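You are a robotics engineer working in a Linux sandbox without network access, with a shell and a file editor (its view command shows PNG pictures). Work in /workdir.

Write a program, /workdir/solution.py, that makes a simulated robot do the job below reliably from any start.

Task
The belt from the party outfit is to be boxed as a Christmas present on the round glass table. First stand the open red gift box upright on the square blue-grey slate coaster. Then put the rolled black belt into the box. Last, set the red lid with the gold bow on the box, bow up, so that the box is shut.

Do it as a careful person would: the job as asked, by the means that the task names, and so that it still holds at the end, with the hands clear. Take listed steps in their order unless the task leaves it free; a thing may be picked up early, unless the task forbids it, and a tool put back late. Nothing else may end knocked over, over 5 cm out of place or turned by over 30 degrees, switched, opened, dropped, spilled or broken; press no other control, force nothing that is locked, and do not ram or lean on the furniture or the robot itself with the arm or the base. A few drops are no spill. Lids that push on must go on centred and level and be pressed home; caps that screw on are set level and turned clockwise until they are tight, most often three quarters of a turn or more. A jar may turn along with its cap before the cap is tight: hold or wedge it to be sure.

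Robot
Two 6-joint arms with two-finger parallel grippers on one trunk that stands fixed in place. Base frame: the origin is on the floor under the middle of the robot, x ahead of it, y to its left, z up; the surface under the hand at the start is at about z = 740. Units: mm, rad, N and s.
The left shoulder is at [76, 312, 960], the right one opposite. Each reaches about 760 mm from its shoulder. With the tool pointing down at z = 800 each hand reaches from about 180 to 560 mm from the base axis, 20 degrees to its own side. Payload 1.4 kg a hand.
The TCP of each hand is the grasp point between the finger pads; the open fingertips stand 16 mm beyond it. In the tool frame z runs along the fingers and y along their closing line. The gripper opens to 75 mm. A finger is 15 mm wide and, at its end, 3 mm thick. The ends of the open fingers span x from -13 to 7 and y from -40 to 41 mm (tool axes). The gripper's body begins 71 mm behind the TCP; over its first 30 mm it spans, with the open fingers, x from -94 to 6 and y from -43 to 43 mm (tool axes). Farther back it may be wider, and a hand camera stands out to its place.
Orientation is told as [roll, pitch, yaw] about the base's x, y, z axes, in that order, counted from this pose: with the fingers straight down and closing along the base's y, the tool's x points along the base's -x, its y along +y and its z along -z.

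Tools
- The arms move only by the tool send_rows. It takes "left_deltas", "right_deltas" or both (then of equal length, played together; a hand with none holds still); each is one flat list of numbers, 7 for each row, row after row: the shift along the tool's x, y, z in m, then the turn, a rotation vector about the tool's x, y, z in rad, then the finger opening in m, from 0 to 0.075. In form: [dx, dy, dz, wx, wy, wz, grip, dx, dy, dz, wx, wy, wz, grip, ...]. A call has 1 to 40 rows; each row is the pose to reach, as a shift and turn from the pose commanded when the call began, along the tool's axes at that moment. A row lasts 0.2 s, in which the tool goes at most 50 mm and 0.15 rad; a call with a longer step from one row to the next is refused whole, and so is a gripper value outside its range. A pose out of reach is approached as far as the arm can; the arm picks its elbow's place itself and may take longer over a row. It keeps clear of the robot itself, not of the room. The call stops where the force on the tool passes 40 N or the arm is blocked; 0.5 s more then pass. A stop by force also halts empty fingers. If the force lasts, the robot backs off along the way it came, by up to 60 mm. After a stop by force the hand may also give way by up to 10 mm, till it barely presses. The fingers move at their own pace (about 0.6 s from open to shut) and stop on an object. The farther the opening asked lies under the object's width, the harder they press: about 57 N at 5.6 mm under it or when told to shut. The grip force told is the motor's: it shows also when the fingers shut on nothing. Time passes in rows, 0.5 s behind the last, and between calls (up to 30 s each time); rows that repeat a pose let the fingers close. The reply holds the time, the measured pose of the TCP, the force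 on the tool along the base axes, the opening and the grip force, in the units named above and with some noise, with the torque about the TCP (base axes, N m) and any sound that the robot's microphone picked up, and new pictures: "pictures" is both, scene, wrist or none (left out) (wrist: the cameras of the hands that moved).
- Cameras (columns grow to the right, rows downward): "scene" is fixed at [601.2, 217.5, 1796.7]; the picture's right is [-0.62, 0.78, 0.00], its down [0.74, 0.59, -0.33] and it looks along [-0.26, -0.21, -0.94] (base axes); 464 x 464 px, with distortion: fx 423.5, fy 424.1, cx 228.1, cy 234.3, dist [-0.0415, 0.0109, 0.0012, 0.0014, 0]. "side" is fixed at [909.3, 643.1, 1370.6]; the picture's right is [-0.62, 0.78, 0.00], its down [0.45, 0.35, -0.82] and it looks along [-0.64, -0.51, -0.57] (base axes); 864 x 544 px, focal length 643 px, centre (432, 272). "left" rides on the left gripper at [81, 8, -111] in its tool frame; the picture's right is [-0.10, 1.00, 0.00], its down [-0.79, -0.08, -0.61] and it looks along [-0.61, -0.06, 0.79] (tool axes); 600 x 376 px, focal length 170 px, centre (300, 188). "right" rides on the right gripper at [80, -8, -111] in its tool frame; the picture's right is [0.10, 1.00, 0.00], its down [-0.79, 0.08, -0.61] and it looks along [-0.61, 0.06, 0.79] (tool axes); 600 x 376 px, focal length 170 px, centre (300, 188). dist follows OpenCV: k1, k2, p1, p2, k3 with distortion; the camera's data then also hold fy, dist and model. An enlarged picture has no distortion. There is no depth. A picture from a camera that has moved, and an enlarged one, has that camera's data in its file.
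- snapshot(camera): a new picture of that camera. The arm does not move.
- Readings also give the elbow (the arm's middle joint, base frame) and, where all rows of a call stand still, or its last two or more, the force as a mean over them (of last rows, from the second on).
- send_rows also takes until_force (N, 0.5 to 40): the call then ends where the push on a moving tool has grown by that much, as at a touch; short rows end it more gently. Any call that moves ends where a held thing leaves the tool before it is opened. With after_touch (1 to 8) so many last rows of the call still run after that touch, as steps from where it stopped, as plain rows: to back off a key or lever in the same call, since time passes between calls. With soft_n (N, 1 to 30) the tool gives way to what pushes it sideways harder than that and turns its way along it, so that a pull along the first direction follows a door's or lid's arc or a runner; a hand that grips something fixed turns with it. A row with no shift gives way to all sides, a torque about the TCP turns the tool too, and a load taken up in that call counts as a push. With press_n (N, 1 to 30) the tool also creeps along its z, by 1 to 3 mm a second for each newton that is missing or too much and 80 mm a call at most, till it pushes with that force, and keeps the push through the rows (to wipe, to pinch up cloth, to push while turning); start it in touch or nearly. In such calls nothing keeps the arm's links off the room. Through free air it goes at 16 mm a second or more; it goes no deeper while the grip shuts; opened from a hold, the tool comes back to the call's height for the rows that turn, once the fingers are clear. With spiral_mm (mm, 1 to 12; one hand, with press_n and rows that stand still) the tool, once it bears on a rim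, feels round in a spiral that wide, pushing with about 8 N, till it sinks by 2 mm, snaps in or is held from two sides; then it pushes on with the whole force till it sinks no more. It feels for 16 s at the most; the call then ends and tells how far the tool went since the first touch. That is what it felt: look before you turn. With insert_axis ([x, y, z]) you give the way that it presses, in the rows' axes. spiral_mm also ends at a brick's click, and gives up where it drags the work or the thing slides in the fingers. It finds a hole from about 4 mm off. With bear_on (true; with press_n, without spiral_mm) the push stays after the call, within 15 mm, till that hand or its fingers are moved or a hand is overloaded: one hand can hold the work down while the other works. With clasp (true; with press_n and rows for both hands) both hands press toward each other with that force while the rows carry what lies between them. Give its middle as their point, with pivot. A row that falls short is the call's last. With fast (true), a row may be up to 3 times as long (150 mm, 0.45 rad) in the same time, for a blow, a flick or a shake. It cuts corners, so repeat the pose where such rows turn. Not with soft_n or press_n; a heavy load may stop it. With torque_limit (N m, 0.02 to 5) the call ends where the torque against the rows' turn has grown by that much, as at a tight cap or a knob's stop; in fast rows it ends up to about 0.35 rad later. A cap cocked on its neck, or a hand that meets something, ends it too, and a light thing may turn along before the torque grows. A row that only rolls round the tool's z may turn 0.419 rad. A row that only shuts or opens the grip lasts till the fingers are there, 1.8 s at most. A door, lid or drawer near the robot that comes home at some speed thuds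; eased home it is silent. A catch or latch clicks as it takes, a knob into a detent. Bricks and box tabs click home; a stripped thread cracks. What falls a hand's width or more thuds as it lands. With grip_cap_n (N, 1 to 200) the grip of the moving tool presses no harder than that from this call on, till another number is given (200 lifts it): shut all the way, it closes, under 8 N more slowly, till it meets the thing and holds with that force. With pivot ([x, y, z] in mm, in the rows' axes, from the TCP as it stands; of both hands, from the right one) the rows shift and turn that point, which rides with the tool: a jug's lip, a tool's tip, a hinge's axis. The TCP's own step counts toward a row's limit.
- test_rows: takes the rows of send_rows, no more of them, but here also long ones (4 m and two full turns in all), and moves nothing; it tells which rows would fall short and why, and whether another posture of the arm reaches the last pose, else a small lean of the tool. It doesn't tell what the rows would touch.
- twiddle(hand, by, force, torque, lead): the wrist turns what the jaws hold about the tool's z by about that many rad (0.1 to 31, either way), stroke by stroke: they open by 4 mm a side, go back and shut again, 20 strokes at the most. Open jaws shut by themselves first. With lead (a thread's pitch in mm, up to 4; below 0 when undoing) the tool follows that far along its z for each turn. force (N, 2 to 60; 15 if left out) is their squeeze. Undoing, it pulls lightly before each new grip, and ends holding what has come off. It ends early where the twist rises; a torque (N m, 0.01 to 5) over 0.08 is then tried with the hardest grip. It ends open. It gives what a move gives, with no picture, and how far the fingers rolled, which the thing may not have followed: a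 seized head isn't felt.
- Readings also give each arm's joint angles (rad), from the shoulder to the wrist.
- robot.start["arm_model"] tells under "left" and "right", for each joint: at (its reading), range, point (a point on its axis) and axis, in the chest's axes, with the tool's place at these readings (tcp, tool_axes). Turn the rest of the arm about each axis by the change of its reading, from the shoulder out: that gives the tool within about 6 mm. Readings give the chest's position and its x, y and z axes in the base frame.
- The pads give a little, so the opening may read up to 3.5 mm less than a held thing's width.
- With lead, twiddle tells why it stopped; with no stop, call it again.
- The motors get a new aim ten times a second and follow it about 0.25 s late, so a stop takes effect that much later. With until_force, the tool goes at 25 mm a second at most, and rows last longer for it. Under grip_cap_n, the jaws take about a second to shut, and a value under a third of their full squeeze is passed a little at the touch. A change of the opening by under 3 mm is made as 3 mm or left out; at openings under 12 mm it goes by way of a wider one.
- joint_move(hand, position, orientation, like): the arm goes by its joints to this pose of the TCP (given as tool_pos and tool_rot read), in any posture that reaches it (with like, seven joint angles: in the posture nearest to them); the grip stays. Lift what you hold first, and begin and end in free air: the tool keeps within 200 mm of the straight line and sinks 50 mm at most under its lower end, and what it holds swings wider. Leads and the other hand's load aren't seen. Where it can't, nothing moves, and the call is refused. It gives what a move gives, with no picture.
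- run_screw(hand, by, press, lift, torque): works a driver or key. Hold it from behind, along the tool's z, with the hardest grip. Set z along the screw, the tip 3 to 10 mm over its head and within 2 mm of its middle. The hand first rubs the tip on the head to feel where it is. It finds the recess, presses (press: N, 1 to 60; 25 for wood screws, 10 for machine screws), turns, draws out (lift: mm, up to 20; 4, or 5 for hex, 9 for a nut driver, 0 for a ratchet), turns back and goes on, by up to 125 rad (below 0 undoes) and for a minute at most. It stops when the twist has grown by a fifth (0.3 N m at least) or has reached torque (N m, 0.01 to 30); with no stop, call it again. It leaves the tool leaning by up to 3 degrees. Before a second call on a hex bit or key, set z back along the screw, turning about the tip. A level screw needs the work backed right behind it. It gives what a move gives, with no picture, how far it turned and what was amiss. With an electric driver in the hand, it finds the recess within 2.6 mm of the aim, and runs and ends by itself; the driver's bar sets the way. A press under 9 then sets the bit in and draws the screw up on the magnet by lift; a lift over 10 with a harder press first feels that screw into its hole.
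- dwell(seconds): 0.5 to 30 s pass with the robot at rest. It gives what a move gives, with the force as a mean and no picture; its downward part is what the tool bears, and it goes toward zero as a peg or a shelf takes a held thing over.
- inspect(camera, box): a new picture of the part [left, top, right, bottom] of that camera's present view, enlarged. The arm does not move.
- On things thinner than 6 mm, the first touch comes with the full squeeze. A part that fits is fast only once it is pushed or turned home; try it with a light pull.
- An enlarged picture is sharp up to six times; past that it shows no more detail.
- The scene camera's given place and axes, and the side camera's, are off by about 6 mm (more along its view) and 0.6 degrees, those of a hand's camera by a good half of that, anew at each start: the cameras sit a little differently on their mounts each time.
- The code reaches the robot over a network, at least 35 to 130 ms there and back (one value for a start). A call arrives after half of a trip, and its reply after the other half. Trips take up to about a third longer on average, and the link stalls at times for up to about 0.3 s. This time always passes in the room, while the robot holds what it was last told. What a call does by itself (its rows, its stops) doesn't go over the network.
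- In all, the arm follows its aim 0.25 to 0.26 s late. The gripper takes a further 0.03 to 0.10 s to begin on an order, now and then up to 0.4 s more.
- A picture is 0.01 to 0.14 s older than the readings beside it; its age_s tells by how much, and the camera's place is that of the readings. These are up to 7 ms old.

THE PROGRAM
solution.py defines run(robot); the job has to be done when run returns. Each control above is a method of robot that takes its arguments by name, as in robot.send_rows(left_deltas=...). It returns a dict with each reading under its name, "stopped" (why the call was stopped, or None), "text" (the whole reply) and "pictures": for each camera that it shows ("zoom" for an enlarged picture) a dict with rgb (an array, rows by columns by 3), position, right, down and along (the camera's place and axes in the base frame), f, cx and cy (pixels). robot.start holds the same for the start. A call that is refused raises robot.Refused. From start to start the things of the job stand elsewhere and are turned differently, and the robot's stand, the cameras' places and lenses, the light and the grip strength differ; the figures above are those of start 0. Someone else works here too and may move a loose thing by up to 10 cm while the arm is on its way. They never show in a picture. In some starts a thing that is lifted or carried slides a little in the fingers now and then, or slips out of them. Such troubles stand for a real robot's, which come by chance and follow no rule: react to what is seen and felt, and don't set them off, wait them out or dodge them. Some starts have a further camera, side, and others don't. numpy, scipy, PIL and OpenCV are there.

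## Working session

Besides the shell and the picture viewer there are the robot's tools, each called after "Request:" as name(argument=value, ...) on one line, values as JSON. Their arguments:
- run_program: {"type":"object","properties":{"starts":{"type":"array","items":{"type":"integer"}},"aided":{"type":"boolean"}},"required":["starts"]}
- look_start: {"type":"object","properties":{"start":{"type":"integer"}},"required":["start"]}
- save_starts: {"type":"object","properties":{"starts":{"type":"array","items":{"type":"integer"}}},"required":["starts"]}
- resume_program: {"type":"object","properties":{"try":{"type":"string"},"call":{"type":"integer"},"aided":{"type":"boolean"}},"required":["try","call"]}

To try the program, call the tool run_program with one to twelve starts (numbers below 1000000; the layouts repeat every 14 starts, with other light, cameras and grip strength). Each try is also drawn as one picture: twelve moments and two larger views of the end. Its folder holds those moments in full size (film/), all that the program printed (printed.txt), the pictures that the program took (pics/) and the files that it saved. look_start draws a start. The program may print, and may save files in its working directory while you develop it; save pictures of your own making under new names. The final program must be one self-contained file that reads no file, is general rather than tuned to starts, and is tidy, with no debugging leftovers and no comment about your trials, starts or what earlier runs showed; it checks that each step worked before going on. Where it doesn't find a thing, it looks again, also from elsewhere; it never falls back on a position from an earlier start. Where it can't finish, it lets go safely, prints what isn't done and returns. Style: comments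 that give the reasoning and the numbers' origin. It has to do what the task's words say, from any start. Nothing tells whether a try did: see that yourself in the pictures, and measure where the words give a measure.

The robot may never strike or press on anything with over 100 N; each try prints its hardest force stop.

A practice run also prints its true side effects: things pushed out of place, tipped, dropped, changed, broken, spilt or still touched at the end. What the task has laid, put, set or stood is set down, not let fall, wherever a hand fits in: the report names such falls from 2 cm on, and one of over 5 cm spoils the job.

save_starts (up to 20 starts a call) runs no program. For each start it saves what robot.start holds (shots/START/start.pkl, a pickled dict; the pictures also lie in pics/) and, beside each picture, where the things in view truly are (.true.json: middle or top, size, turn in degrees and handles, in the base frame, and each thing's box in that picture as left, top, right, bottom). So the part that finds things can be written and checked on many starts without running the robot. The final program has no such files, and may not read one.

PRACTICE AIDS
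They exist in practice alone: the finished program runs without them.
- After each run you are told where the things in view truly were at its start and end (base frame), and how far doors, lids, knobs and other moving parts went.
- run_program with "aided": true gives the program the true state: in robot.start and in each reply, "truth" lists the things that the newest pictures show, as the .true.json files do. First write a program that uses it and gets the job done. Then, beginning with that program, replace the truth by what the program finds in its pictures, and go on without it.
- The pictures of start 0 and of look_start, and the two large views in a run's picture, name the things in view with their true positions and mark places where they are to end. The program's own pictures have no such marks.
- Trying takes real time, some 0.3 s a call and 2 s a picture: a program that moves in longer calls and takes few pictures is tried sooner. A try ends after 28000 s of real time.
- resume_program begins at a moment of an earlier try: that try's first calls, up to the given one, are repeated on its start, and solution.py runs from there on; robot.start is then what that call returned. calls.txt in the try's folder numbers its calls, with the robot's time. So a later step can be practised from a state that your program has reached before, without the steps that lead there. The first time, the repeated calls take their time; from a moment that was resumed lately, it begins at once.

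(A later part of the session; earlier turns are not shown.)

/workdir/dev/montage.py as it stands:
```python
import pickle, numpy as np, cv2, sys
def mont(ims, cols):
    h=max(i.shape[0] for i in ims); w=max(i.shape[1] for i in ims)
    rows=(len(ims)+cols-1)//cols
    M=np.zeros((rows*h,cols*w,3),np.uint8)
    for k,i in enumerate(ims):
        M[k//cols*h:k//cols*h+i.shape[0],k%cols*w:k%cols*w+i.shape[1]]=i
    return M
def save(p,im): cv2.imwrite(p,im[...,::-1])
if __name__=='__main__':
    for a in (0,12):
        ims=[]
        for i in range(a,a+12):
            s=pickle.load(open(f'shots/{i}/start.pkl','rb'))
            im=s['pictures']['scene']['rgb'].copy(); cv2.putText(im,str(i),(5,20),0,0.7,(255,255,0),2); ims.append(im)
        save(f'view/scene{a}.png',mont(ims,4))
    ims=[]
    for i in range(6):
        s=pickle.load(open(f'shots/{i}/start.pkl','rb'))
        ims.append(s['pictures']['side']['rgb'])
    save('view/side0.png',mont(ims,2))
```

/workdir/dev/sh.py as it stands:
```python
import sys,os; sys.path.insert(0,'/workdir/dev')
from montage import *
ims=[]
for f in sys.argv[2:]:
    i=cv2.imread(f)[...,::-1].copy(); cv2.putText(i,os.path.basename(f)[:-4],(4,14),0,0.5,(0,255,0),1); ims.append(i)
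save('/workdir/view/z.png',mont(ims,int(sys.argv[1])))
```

Request:
run_program(starts=[3,5,7,8,9,10,11,12,13,14,15,16], aided=true)

```text
start 3: the program ran to its end; ended at 239 s after 182 calls; force stops 0; side effects: none; picture: runs/023_start3/film.png
truly, at the start (base frame, mm): gift box middle [456.0, 216.0, 788.0], turned 112.0 degrees; slate coaster middle [301.0, -16.0, 742.0], turned 33.0 degrees; rolled belt middle [416.0, -244.0, 759.0], turned 72.0 degrees; gift box top [456.0, 216.0, 744.0], turned 112.0 degrees; gift box lid middle [641.0, -91.0, 766.0], turned 110.0 degrees
truly, at the end (base frame, mm): gift box middle [301.0, -17.0, 793.0], turned 49.0 degrees; slate coaster middle [301.0, -16.0, 742.0], turned 33.0 degrees; rolled belt middle [306.0, -14.0, 767.0], turned 1.0 degrees; gift box top [301.0, -17.0, 748.0], turned 49.0 degrees; gift box lid middle [301.0, -18.0, 841.0], turned -131.0 degrees
   !! 62 stopped in row 11 (right hand): the held thing left the tool; the commanded pose is now the measured one ["right joints allow a turn about the tool's zSetback: the right arm was stopped (stopped in row 11 (right hand): the held thing left the tool; the commanded pose is now the measured one).
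Setback: the box is not where it should be.

start 5: the program ran to its end; ended at 163 s after 130 calls; force stops 0; side effects: none; picture: runs/023_start5/film.png
truly, at the start (base frame, mm): gift box middle [560.0, 175.0, 788.0], turned 89.0 degrees; slate coaster middle [419.0, 77.0, 742.0], turned -86.0 degrees; rolled belt middle [419.0, -248.0, 759.0], turned -164.0 degrees; gift box top [560.0, 175.0, 744.0], turned 89.0 degrees; gift box lid middle [574.0, -32.0, 766.0], turned 45.0 degrees
truly, at the end (base frame, mm): gift box middle [422.0, 76.0, 793.0], turned 46.0 degrees; slate coaster middle [419.0, 77.0, 742.0], turned -86.0 degrees; rolled belt middle [416.0, 67.0, 767.0], turned -90.0 degrees; gift box top [422.0, 76.0, 748.0], turned 46.0 degrees; gift box lid middle [422.0, 77.0, 841.0], turned 46.0 degrees

start 7: the program ran to its end; ended at 193 s after 140 calls; force stops 0; side effects: none; picture: runs/023_start7/film.png
truly, at the start (base frame, mm): gift box middle [531.0, 282.0, 788.0], turned -20.0 degrees; slate coaster middle [354.0, 168.0, 742.0], turned -102.0 degrees; rolled belt middle [421.0, -210.0, 759.0], turned -172.0 degrees; gift box top [531.0, 282.0, 744.0], turned -20.0 degrees; gift box lid middle [624.0, 31.0, 766.0], turned -180.0 degrees
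truly, at the end (base frame, mm): gift box middle [351.0, 171.0, 793.0], turned -33.0 degrees; slate coaster middle [354.0, 168.0, 742.0], turned -102.0 degrees; rolled belt middle [344.0, 162.0, 767.0], turned -78.0 degrees; gift box top [351.0, 171.0, 748.0], turned -33.0 degrees; gift box lid middle [352.0, 171.0, 841.0], turned -123.0 degrees
   !! moved 96 lid [624.0, 31.0, 766.0] [551.0, 57.0, 766.0] yaw -180.0 180.0 tilt 0 [[605.0, 33.0, 851.0], [167.0, -424.0, 992.0]]
Setback: the lid is not where it was.

start 8: the program ran to its end; ended at 257 s after 192 calls; force stops 0; side effects: none; picture: runs/023_start8/film.png
truly, at the start (base frame, mm): gift box middle [682.0, 201.0, 788.0], turned -56.0 degrees; slate coaster middle [383.0, 243.0, 742.0], turned 55.0 degrees; rolled belt middle [427.0, -122.0, 759.0], turned -126.0 degrees; gift box top [682.0, 201.0, 744.0], turned -56.0 degrees; gift box lid middle [654.0, -1.0, 766.0], turned -172.0 degrees
truly, at the end (base frame, mm): gift box middle [384.0, 241.0, 793.0], turned -120.0 degrees; slate coaster middle [383.0, 243.0, 742.0], turned 55.0 degrees; rolled belt middle [389.0, 236.0, 767.0], turned -76.0 degrees; gift box top [384.0, 241.0, 748.0], turned -120.0 degrees; gift box lid middle [385.0, 240.0, 841.0], turned 150.0 degrees
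   !! moved 19 box [682.0, 201.0, 788.0] [737.0, 213.0, 789.0] yaw -56.0 -56.0 tilt 0 [[189.0, 441.0, 990.0], [189.0, -440.0, 991.0]]
Setback: the box is not where it was.
Setback: the box does not sit in the fingers as it should.
   !! 144 stopped in row 11 (right hand): the held thing left the tool; the commanded pose is now the measured one ["right joints allow a turn about the tool's Setback: the right arm was stopped (stopped in row 11 (right hand): the held thing left the tool; the commanded pose is now the measured one).

start 9: the program ran to its end; ended at 181 s after 140 calls; force stops 0; side effects: none; picture: runs/023_start9/film.png
truly, at the start (base frame, mm): gift box middle [533.0, 193.0, 788.0], turned 0.0 degrees; slate coaster middle [325.0, 185.0, 742.0], turned 168.0 degrees; rolled belt middle [330.0, -200.0, 759.0], turned 152.0 degrees; gift box top [533.0, 193.0, 744.0], turned 0.0 degrees; gift box lid middle [578.0, -28.0, 766.0], turned -52.0 degrees
truly, at the end (base frame, mm): gift box middle [326.0, 187.0, 793.0], turned -29.0 degrees; slate coaster middle [325.0, 185.0, 742.0], turned 168.0 degrees; rolled belt middle [325.0, 187.0, 767.0], turned -75.0 degrees; gift box top [326.0, 187.0, 748.0], turned -29.0 degrees; gift box lid middle [326.0, 187.0, 841.0], turned 61.0 degrees
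   !! moved 91 lid [578.0, -28.0, 766.0] [497.0, -17.0, 766.0] yaw -52.0 -51.0 tilt 0 [[191.0, 452.0, 987.0], [190.0, -439.0, 991.0]]
Setback: the lid is not where it was.

start 10: the program ran to its end; ended at 196 s after 153 calls; force stops 0; side effects: none; picture: runs/023_start10/film.png
truly, at the start (base frame, mm): gift box middle [612.0, 170.0, 788.0], turned 56.0 degrees; slate coaster middle [416.0, 126.0, 742.0], turned 0.0 degrees; rolled belt middle [378.0, -206.0, 759.0], turned -47.0 degrees; gift box top [612.0, 170.0, 744.0], turned 56.0 degrees; gift box lid middle [727.0, -45.0, 766.0], turned -148.0 degrees
truly, at the end (base frame, mm): gift box middle [413.0, 122.0, 793.0], turned 50.0 degrees; slate coaster middle [416.0, 126.0, 742.0], turned 0.0 degrees; rolled belt middle [415.0, 124.0, 767.0], turned 3.0 degrees; gift box top [413.0, 122.0, 748.0], turned 50.0 degrees; gift box lid middle [413.0, 122.0, 841.0], turned -130.0 degrees
   !! moved 52 belt [378.0, -206.0, 759.0] [428.0, -233.0, 759.0] yaw -47.0 -46.0 tilt 1 [[188.0, 453.0, 976.0], [191.0, -440.0, 991.0]]
Setback: the belt is not where it was.
Setback: the fingers did not get down beside the belt.

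start 11: the program ran to its end; ended at 199 s after 153 calls; force stops 0; side effects: none; picture: runs/023_start11/film.png
truly, at the start (base frame, mm): gift box middle [548.0, 157.0, 788.0], turned -104.0 degrees; slate coaster middle [359.0, 209.0, 742.0], turned 102.0 degrees; rolled belt middle [379.0, -110.0, 759.0], turned -152.0 degrees; gift box top [548.0, 157.0, 744.0], turned -104.0 degrees; gift box lid middle [564.0, -37.0, 766.0], turned 174.0 degrees
truly, at the end (base frame, mm): gift box middle [362.0, 213.0, 793.0], turned 60.0 degrees; slate coaster middle [359.0, 209.0, 742.0], turned 102.0 degrees; rolled belt middle [360.0, 211.0, 767.0], turned -76.0 degrees; gift box top [362.0, 213.0, 748.0], turned 60.0 degrees; gift box lid middle [362.0, 213.0, 841.0], turned -120.0 degrees
   !! moved 26 box [548.0, 157.0, 788.0] [578.0, 220.0, 789.0] yaw -104.0 -104.0 tilt 0 [[190.0, 440.0, 990.0], [190.0, -441.0, 992.0]]
Setback: the box is not where it was.

start 12: the program ran to its end; ended at 215 s after 167 calls; force stops 0; side effects: none; picture: runs/023_start12/film.png
truly, at the start (base frame, mm): gift box middle [695.0, 159.0, 788.0], turned -29.0 degrees; slate coaster middle [386.0, 128.0, 742.0], turned -21.0 degrees; rolled belt middle [321.0, -220.0, 759.0], turned 89.0 degrees; gift box top [695.0, 159.0, 744.0], turned -29.0 degrees; gift box lid middle [525.0, -152.0, 766.0], turned -86.0 degrees
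truly, at the end (base frame, mm): gift box middle [386.0, 128.0, 793.0], turned -39.0 degrees; slate coaster middle [386.0, 128.0, 742.0], turned -21.0 degrees; rolled belt middle [387.0, 131.0, 767.0], turned 92.0 degrees; gift box top [386.0, 128.0, 748.0], turned -39.0 degrees; gift box lid middle [386.0, 129.0, 841.0], turned -39.0 degrees
Setback: the box is not where it should be.

start 13: the program ran to its end; ended at 217 s after 163 calls; force stops 0; side effects: none; picture: runs/023_start13/film.png
truly, at the start (base frame, mm): gift box middle [675.0, 183.0, 788.0], turned -84.0 degrees; slate coaster middle [461.0, 133.0, 742.0], turned 21.0 degrees; rolled belt middle [417.0, -225.0, 759.0], turned 85.0 degrees; gift box top [675.0, 183.0, 744.0], turned -84.0 degrees; gift box lid middle [576.0, -214.0, 766.0], turned -137.0 degrees
truly, at the end (base frame, mm): gift box middle [462.0, 132.0, 793.0], turned -43.0 degrees; slate coaster middle [461.0, 133.0, 742.0], turned 21.0 degrees; rolled belt middle [461.0, 134.0, 767.0], turned 93.0 degrees; gift box top [462.0, 132.0, 748.0], turned -43.0 degrees; gift box lid middle [463.0, 132.0, 841.0], turned -133.0 degrees
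   !! moved 19 box [675.0, 183.0, 788.0] [637.0, 133.0, 789.0] yaw -84.0 -85.0 tilt 0 [[190.0, 441.0, 989.0], [190.0, -440.0, 992.0]]
Setback: the box is not where it was.
Setback: held like this, the belt can't be put in its place.

start 14: the program ran to its end; ended at 169 s after 130 calls; force stops 0; side effects: none; picture: runs/023_start14/film.png
truly, at the start (base frame, mm): gift box middle [577.0, 167.0, 788.0], turned -95.0 degrees; slate coaster middle [418.0, 142.0, 742.0], turned -42.0 degrees; rolled belt middle [326.0, -240.0, 759.0], turned -99.0 degrees; gift box top [577.0, 167.0, 744.0], turned -95.0 degrees; gift box lid middle [517.0, -132.0, 766.0], turned 68.0 degrees
truly, at the end (base frame, mm): gift box middle [418.0, 143.0, 793.0], turned -130.0 degrees; slate coaster middle [418.0, 142.0, 742.0], turned -42.0 degrees; rolled belt middle [412.0, 136.0, 767.0], turned -83.0 degrees; gift box top [418.0, 143.0, 748.0], turned -130.0 degrees; gift box lid middle [418.0, 144.0, 841.0], turned 50.0 degrees

start 15: the program ran to its end; ended at 186 s after 143 calls; force stops 0; side effects: none; picture: runs/023_start15/film.png
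truly, at the start (base frame, mm): gift box middle [549.0, 232.0, 788.0], turned 158.0 degrees; slate coaster middle [361.0, 90.0, 742.0], turned 49.0 degrees; rolled belt middle [428.0, -119.0, 759.0], turned 116.0 degrees; gift box top [549.0, 232.0, 744.0], turned 158.0 degrees; gift box lid middle [631.0, -112.0, 766.0], turned -24.0 degrees
truly, at the end (base frame, mm): gift box middle [360.0, 85.0, 793.0], turned 142.0 degrees; slate coaster middle [361.0, 90.0, 742.0], turned 49.0 degrees; rolled belt middle [359.0, 87.0, 767.0], turned 100.0 degrees; gift box top [360.0, 85.0, 748.0], turned 142.0 degrees; gift box lid middle [360.0, 86.0, 841.0], turned 52.0 degrees
   !! moved 19 box [549.0, 232.0, 788.0] [549.0, 138.0, 789.0] yaw 158.0 159.0 tilt 0 [[191.0, 439.0, 992.0], [190.0, -440.0, 990.0]]
Setback: the box is not where it was.

start 16: the program ran to its end; ended at 158 s after 131 calls; force stops 0; side effects: none; picture: runs/023_start16/film.png
truly, at the start (base frame, mm): gift box middle [580.0, 236.0, 788.0], turned 127.0 degrees; slate coaster middle [463.0, 52.0, 742.0], turned 60.0 degrees; rolled belt middle [467.0, -236.0, 759.0], turned -114.0 degrees; gift box top [580.0, 236.0, 744.0], turned 127.0 degrees; gift box lid middle [701.0, -30.0, 766.0], turned -139.0 degrees
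truly, at the end (base frame, mm): gift box middle [461.0, 51.0, 793.0], turned 131.0 degrees; slate coaster middle [463.0, 52.0, 742.0], turned 60.0 degrees; rolled belt middle [454.0, 45.0, 767.0], turned -95.0 degrees; gift box top [461.0, 51.0, 748.0], turned 131.0 degrees; gift box lid middle [462.0, 51.0, 841.0], turned -139.0 degrees
```

```bash
cd /workdir && for k in 3 8 10 12 13; do echo "=== start $k"; grep -n -B5 -A3 -E "^Setback" runs/023_start$k/log.txt | grep -v "not where it was" | sed -E 's/ +/ /g' | cut -c1-260; done
```

```text
=== start 3
71- 59 check_load d [-2. -2.8 0.2] [-0.4 -0.2 0.9] w33.5 | bel:181of198 [ 415.2 -259.5 740.5] y73.4 t0.6 true [414.0, -242.0, 759.0] y72.0 t1 foot 739.0
72- 60 go r err [-7.4 -0.6 -5.6] 1.8 F[ 0.5 -0.5 -6.6]
73- 61 check_load d [ 0.3 -0. -0.1] [ 0.1 -0.2 0.4] w33.5 | bel:188of197 [ 406.8 -259.9 759.3] y73.9 t1.2 true [406.0, -243.0, 776.0] y72.0 t1 foot 756.0
74- !! 62 stopped in row 11 (right hand): the held thing left the tool; the commanded pose is now the measured one ["right joints allow a turn about the tool's z of: [2.443, -1.745]", 'stopped in row 11 (right hand): the held thing left the tool; the commanded
75- 62 go SETBACK the right arm was stopped (stopped in row 11 (right hand): the held thing left the tool; the commanded pose is now the measured one) | bel:188of197
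76:Setback: the right arm was stopped (stopped in row 11 (right hand): the held thing left the tool; the commanded pose is now the measured one).
77- 64 go r err [-0.7 -0.3 -2.7] 0.4 F[-0.1 -0.5 -2.3]
78- 65 go r err [-0.6 0. 0.7] 0.2 F[ 0.9 -0.3 -2.5]
79- 66 examine lid scene [642.7 -89.2 742.6] y110.1 t0.3 | lid:123of190
--
140-125 go l err [ -3.6 1.9 -18.1] 1.5 F[ 1.2 -0.2 -2.7]
141-126 check_load d [-0.1 0. 0.2] [ 0. 0.1 -0.1] w16.6 | lid:134of142 [638.8 -88.5 747. ] y121.8 t1.5 true [636.0, -91.0, 771.0] y121.0 t2 foot 743.0
142-128 go l err [ 0.8 0.3 -3.2] 0.5 F[0. 0.4 2.9]
143-129 check_load d [ 0.3 0.5 -0.1] [ 0.2 -0.1 -1.2] w16.4 | lid:135of141 box:18of60 [295.2 -17. 874. ] y47.7 t8.9 true [287.0, -21.0, 903.0] y49.0 t9 foot 862.0
144-131 watch_load SETBACK the box is not where it should be | lid:57of74/134of139 box:25of65/39of60
145:Setback: the box is not where it should be.
146-133 go l err [-1.1 -1.7 -4.2] 0.6 F[-14.8 6.4 2.4]
147-134 go l err [ 2.3 -0.6 3.9] 0.5 F[ 3.9 -2.8 0.4]
148-135 grip l to 50.0 w50.4 z784.3
=== start 8
27- 18 find belt [ 437.2 -103.7 740. ] y-125.9 t0.0 true [427.0, -122.0, 759.0] y-126.0 t1 foot 739.0
28- 18 choose box left c0.6 pitch 45 m0.57/0.63 skew 0 seat [387.2 247.8 744. ] y-30.8 t0.0
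29- !! moved 19 box [682.0, 201.0, 788.0] [737.0, 213.0, 789.0] yaw -56.0 -56.0 tilt 0 [[189.0, 441.0, 990.0], [189.0, -440.0, 991.0]]
30- 19 go l err [1. 0.6 1.7] 0.2 F[-3.3 1.1 0.8]
33- 22 go l err [-0.5 0.1 -6.2] 0.4 F[ 1.7 -0.1 -1.3]
34- 23 go l err [-1.7 0.9 3.1] 0.9 F[3.2 1. 2.2]
35- 24 examine lid scene [653.8 -1.7 747.2] y7.3 t0.3 | lid:132of190
--
56- 42 check_load d [0.6 0. 0.2] [ 0.2 -0.1 -0. ] w2.1 | box:43of43 [741.3 212.8 740.6] y33.5 t0.4 true [737.0, 213.0, 789.0] y-56.0 t0 foot 740.0
57- 43 go l err [ -5.6 0.3 -16.3] 2.0 F[-7.7 -0.6 -1.9]
58- 44 check_load d [-0.2 0. 0. ] [0. 0.1 0.3] w2.1 | box:44of44 [732.5 213.1 747.5] y33.8 t2.3 true [730.0, 213.0, 795.0] y-56.0 t2 foot 743.0
59- 46 go l err [ 0.8 -0.7 1. ] 0.7 F[-0.8 2.6 0.7]
60- 47 check_load SETBACK the box does not sit in the fingers as it should | box:18of44
61:Setback: the box does not sit in the fingers as it should.
62- 49 go l err [-2.6 0.8 -4.2] 1.2 F[-10.7 0.6 0. ]
63- 50 go l err [ 4.6 0.3 22.7] 1.9 F[ 0.9 -0.2 6.4]
64- 51 grip l to 30.0 w30.1 z830.5
--
163-141 check_load d [0.7 0.4 1. ] [-0.2 -0.3 1. ] w16.8 | lid:113of139 [654.9 0.1 740. ] y8.1 t0.3 true [654.0, -3.0, 766.0] y-171.0 t0 foot 740.0
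164-142 go r err [-1.6 -0.8 -8.5] 0.6 F[ 4.1 3.1 -3. ]
165-143 check_load d [ 0.2 -0.3 0. ] [-0. -0. -0.1] w16.8 | lid:110of140 [653.1 -1.3 756.5] y7.9 t0.9 true [653.0, -5.0, 781.0] y-171.0 t1 foot 754.0
166- !! 144 stopped in row 11 (right hand): the held thing left the tool; the commanded pose is now the measured one ["right joints allow a turn about the tool's z of: [1.92, -2.094]", 'stopped in row 11 (right hand): the held thing left the tool; the commande
167-144 go SETBACK the right arm was stopped (stopped in row 11 (right hand): the held thing left the tool; the commanded pose is now the measured one) | lid:110of140
168:Setback: the right arm was stopped (stopped in row 11 (right hand): the held thing left the tool; the commanded pose is now the measured one).
169-146 go r err [-1.4 -1.1 -8.9] 0.8 F[-3.7 -3.5 -3.6]
170-147 go r err [-1.5 0.5 0.8] 0.6 F[ 2.7 -1.6 2.2]
171-148 examine lid scene no [602.5 74.2 740. ] y20.9 t0.0 | lid:52of190
=== start 10
63- 51 find belt [ 359.9 -196.2 740. ] y-47.1 t0.0 true [378.0, -206.0, 759.0] y-47.0 t1 foot 739.0
64- 51 choose belt right c2.8 pitch 30 m0.87/0.74 skew 0 seat [405.5 131.3 748. ] y-86.8 t0.0
65- !! moved 52 belt [378.0, -206.0, 759.0] [428.0, -233.0, 759.0] yaw -47.0 -46.0 tilt 1 [[188.0, 453.0, 976.0], [191.0, -440.0, 991.0]]
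66- 52 go r err [-0.9 -1.4 -1.5] 0.7 F[-0.1 0. -0.2]
69- 55 go r err [ 0.7 0.1 -1.6] 0.3 F[ 0.1 -0.5 -2.8]
70- 56 go r err [1.2 1.2 1.3] 0.7 F[ 0.7 0.3 -1.8]
71- 57 examine lid scene [718.2 -49.2 742.5] y31.8 t0.1 | lid:140of190
--
84- 68 go r err [-0.5 0.8 -0.4] 0.4 F[0. 0.4 1.2]
85- 69 go r err [-2.6 -0.8 -3.1] 0.4 F[ 5.1 2.1 -1.9]
86- 70 go r err [-2.7 0.1 -1.7] 0.5 F[ 0.5 -0.4 -0.6]
87- 71 go r err [2. 0.9 1.6] 0.3 F[-1. -0.6 -1.4]
88- 72 go r err [ 1.9 0. 11.8] 0.5 F[-0.8 0.2 8.1]
89:Setback: the fingers did not get down beside the belt.
90- 73 go r err [-0.7 -0.2 -3.4] 0.4 F[-0.5 0.3 -1.9]
91- 74 go r err [ 0.8 -0.9 1. ] 0.8 F[ 2.1 -0.6 2.3]
92- 75 examine lid scene [718.2 -49.2 742.5] y31.8 t0.1 | lid:140of190
=== start 12
123-111 go r err [-2.6 -1.9 -5.6] 0.8 F[-5.3 -0.7 -2.7]
124-112 check_load d [ 0. -0.1 -0. ] [0. 0. 0.] w15.1 | lid:149of169 box:6of6 [ 533.3 -160.5 758.7] y102.1 t0.7 true [523.0, -153.0, 785.0] y-78.0 t1 foot 757.0
125-113 go r err [-0.2 0.4 -1.4] 0.5 F[-1.2 -2.5 0.2]
126-114 check_load d [ 0.6 0.2 -0.2] [-0.4 0.3 -0.2] w15.1 | lid:127of167 box:0of57 [387.2 117. 875.8] y51.0 t8.7 true [383.0, 109.0, 895.0] y-129.0 t11 foot 853.0
127-116 watch_load SETBACK the box is not where it should be | lid:52of90/120of143 box:63of108/4of31
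128:Setback: the box is not where it should be.
129-117 go r err [ 0.2 -0.3 -0.3] 0.6 F[-8.1 -0.9 -1.2]
130-118 go r err [ 0.3 -1. 3. ] 0.4 F[-0.1 0.2 1.4]
131-119 grip r to 50.0 w50.1 z791.9
=== start 13
27- 18 find belt [ 416.3 -239.3 740. ] y85.0 t0.0 true [417.0, -225.0, 759.0] y85.0 t1 foot 739.0
28- 18 choose box left c0.5 pitch 45 m0.64/1.05 skew 0 seat [461.7 134.1 744. ] y-42.8 t0.0
29- !! moved 19 box [675.0, 183.0, 788.0] [637.0, 133.0, 789.0] yaw -84.0 -85.0 tilt 0 [[190.0, 441.0, 989.0], [190.0, -440.0, 992.0]]
30- 19 go l err [-1.4 1.9 0.9] 0.3 F[-13.5 1.1 -0.5]
33- 22 go l err [-0.4 -0.5 -4.7] 0.5 F[ 0.8 1.6 -1.5]
34- 23 go l err [-0.4 0. 1.1] 0.6 F[1.9 1.1 0.2]
35- 24 examine lid scene [ 576.4 -212. 742.9] y43.4 t0.1 | lid:141of190
--
88- 71 go r err [-0.8 0.8 -1.1] 0.1 F[ 0.1 -0.1 2. ]
89- 72 grip r to 0.0 w36.4 z774.4
90- 73 check_load d [-3. -1.6 0.9] [-0. -0.3 1.6] w36.4 | bel:177of191 [ 416.4 -238.9 740.1] y86.7 t0.4 true [416.0, -224.0, 759.0] y85.0 t1 foot 739.0
91- 74 go r err [-7.1 -1.3 -6.4] 1.5 F[-0.3 -1.4 -3.9]
92- 75 check_load d [ 0.1 -0. -0. ] [-0. -0. 0.4] w36.4 | bel:177of192 [ 408.4 -240.4 758.3] y86.9 t1.2 true [408.0, -225.0, 776.0] y85.0 t1 foot 756.0
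93:Setback: held like this, the belt can't be put in its place.
94- 76 go r err [0.3 0.6 2.4] 0.2 F[-1.2 -1.1 7.1]
95- 77 grip r to 44.0 w44.3 z774.7
96- 78 go r err [-0.8 -0.5 -1.9] 0.3 F[ 0.9 -0.6 -2.2]
```

```bash
cd /workdir && python3 dev/sh.py 4 runs/023_start8/o044.jpg runs/023_start8/o047.jpg runs/023_start3/o130.jpg runs/023_start3/o131.jpg runs/023_start12/o115.jpg runs/023_start12/o116.jpg runs/023_start10/o066.jpg runs/023_start10/o067.jpg; sed -n 45,75p runs/023_start8/log.txt | sed -E 's/ +/ /g' | cut -c1-220; echo; sed -n 170,180p runs/023_start8/log.txt | sed -E 's/ +/ /g' | cut -c1-220; echo; sed -n 77,100p runs/023_start10/log.txt | sed -E 's/ +/ /g' | cut -c1-220
```

```text
 30 go l err [-0.6 0.4 -0.4] 0.4 F[-2.2 0.7 1.5]
 32 sight l dE [-0.1 9.6 2.7] 3.2 E [-0.1 9.6 2.7] [ 2.2 -1.5 -1.9] | lid:151of181/82of113 box:107of178/123of178 sp [0.8 0.8 0.3 0.1 0.1 0.2]
 32 choose box left c1.4 pitch 60 m0.40/0.44 skew 0 seat [387.1 247.8 744. ] y149.2 t0.0
 33 go l err [-2.3 -0.5 -3.5] 0.5 F[-4.2 -0.5 2.2]
 35 sight l dE [-0.1 -0. -0.4] 0.2 E [-0.2 9.6 2.3] [ 2.2 -1.5 -1.7] | lid:169of190/83of94 box:47of47/47of47 sp [0.7 0.7 0.3 0.1 0.2 0.2]
 36 go l err [ 1.5 -0.6 2.7] 0.3 F[-5.8 0.4 -0.5]
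 37 go l err [2.2 0.5 1.3] 0.3 F[-3.2 0.7 -0.6]
 38 go l err [ 1.6 -0.5 1.1] 0.3 F[ 2.5 0. -0.2]
 39 go l err [-0.2 1.5 -3.9] 0.2 F[-5.6 0.2 -1.3]
 40 go l err [ 0.8 -0.2 3.5] 0.2 F[-0.4 0.5 1.5]
 41 grip l to 0.0 w2.1 z825.7
 42 check_load d [0.6 0. 0.2] [ 0.2 -0.1 -0. ] w2.1 | box:43of43 [741.3 212.8 740.6] y33.5 t0.4 true [737.0, 213.0, 789.0] y-56.0 t0 foot 740.0
 43 go l err [ -5.6 0.3 -16.3] 2.0 F[-7.7 -0.6 -1.9]
 44 check_load d [-0.2 0. 0. ] [0. 0.1 0.3] w2.1 | box:44of44 [732.5 213.1 747.5] y33.8 t2.3 true [730.0, 213.0, 795.0] y-56.0 t2 foot 743.0
 46 go l err [ 0.8 -0.7 1. ] 0.7 F[-0.8 2.6 0.7]
 47 check_load SETBACK the box does not sit in the fingers as it should | box:18of44
Setback: the box does not sit in the fingers as it should.
 49 go l err [-2.6 0.8 -4.2] 1.2 F[-10.7 0.6 0. ]
 50 go l err [ 4.6 0.3 22.7] 1.9 F[ 0.9 -0.2 6.4]
 51 grip l to 30.0 w30.1 z830.5
 52 go l err [ 0.6 0.7 -2.8] 0.3 F[ 6.9 -1. -0.9]
 53 track False box [748.9 212.5 761. ] y33.5 t1.9 true [745.0, 208.0, 789.0] y-56.0 t0 foot 740.0 | box:12of47
 53 track False box [749. 213.4 792.9] y33.5 t1.5 true [745.0, 208.0, 789.0] y-56.0 t0 foot 740.0 | box:0of32
 54 go l err [0.3 0.2 2.6] 0.4 F[12.3 -1.2 -0.6]
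 55 go l err [-0.8 -0.7 -2. ] 0.1 F[-0.1 0.2 -2.2]
 56 go l err [0.2 1.2 1.8] 0.3 F[1.6 1.5 2.4]
 57 examine lid scene [653.8 -1.7 747.2] y7.3 t0.3 | lid:133of190
 57 find lid [655.1 0.8 740. ] y7.2 t0.0 true [654.0, -1.0, 766.0] y-172.0 t0 foot 740.0
 58 examine box scene [747.9 208.3 740. ] y33.4 t0.0 | box:299of304
 58 find box [747.9 208.3 740. ] y33.4 t0.0 true [745.0, 208.0, 789.0] y-56.0 t0 foot 740.0
 59 examine coaster scene [387.2 247.8 740. ] y54.4 t1.3 | coa:98of98

147 go r err [-1.5 0.5 0.8] 0.6 F[ 2.7 -1.6 2.2]
148 examine lid scene no [602.5 74.2 740. ] y20.9 t0.0 | lid:52of190
150 examine lid scene [609.9 45.1 747.6] y15.2 t0.3 | lid:135of190
150 find lid [610.9 47.9 740. ] y15.1 t0.0 true [609.0, 45.0, 766.0] y-164.0 t0 foot 740.0
151 examine box scene [387.7 247.6 743.5] y-31.1 t0.1 | box:299of304
151 find box [387.8 247.4 744. ] y-31.1 t0.0 true [384.0, 243.0, 793.0] y-121.0 t0 foot 744.0
151 choose lid left c1.6 pitch 45 m0.37/0.48 skew 10 seat [387.8 247.4 815.1] y-31.1 t0.0
152 go l err [-1.9 -6.4 3.5] 1.0 F[-2.1 1.4 0.5]
154 sight l dE [ 1.5 3. -5.2] 3.6 E [ 4.5 8.3 -5.5] [ 2.2 2. -1.6] | lid:148of167/147of167 sp [3. 3. 0.3 0.2 0.2 1.6]
154 choose lid left c1.6 pitch 45 m0.49/0.43 skew 10 seat [387.8 247.4 815.1] y-31.1 t0.0
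155 go l err [-3.2 -3.6 -0.7] 0.4 F[-0.5 0.3 0.4]

 61 find belt [ 409.1 -223.2 740. ] y-45.9 t0.0 true [428.0, -233.0, 759.0] y-46.0 t1 foot 739.0
 61 choose belt right c3.5 pitch 25 m0.34/0.65 skew 0 seat [411.4 113.4 748. ] y93.2 t0.0
 62 go r err [-0.6 -0.6 -0.5] 0.6 F[-6.3 -4.9 0.3]
 64 sight r dE [-4.2 2.6 -1.8] 2.8 E [-4.2 2.6 -1.8] [ 1.4 -2.4 0.5] | bel:72of169/138of257 sp [3. 3. 0.5 0.4 0.5 1.6]
 64 choose belt right c3.6 pitch 25 m0.39/0.54 skew 0 seat [411.4 113.4 748. ] y93.2 t0.0
 65 go r err [0.4 0.1 1.4] 0.3 F[1.4 1.3 1.1]
 67 sight r dE [-0.5 1.1 -0.1] 0.9 E [-4.8 3.6 -1.9] [ 2.1 -2.4 -0.1] | bel:84of178/127of247 sp [3. 3.1 0.5 0.4 0.4 1.6]
 68 go r err [-0.5 0.8 -0.4] 0.4 F[0. 0.4 1.2]
 69 go r err [-2.6 -0.8 -3.1] 0.4 F[ 5.1 2.1 -1.9]
 70 go r err [-2.7 0.1 -1.7] 0.5 F[ 0.5 -0.4 -0.6]
 71 go r err [2. 0.9 1.6] 0.3 F[-1. -0.6 -1.4]
 72 go r err [ 1.9 0. 11.8] 0.5 F[-0.8 0.2 8.1]
Setback: the fingers did not get down beside the belt.
 73 go r err [-0.7 -0.2 -3.4] 0.4 F[-0.5 0.3 -1.9]
 74 go r err [ 0.8 -0.9 1. ] 0.8 F[ 2.1 -0.6 2.3]
 75 examine lid scene [718.2 -49.2 742.5] y31.8 t0.1 | lid:140of190
 75 find lid [719. -48.6 740.1] y31.8 t0.0 true [727.0, -45.0, 766.0] y-148.0 t0 foot 740.0
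 76 examine box scene [408.3 122.9 742. ] y50.2 t0.1 | box:299of304
 76 find box [408.4 122.3 744. ] y50.2 t0.0 true [415.0, 126.0, 793.0] y50.0 t0 foot 745.0
 77 examine belt scene [ 409.1 -223.2 742.1] y-45.9 t0.2 | bel:187of207
 77 find belt [ 409. -223.2 740. ] y-46.0 t0.0 true [428.0, -233.0, 759.0] y-46.0 t1 foot 739.0
 77 choose belt right c4.3 pitch 25 m0.85/0.56 skew 0 seat [396.8 125.5 748. ] y-2.8 t0.0
 78 go r err [-2.4 -0.1 -0.8] 0.8 F[-2.5 -2. 2. ]
 80 sight r dE [-0.7 -6.4 2. ] 3.5 E [-5.4 -2.8 0.1] [-0.8 -0.7 0.8] | lid:55of73/0of0 box:100of109/0of0 bel:153of181/256of261 sp [1.3 1.2 0.4 0.1 0.2 0.2]
```

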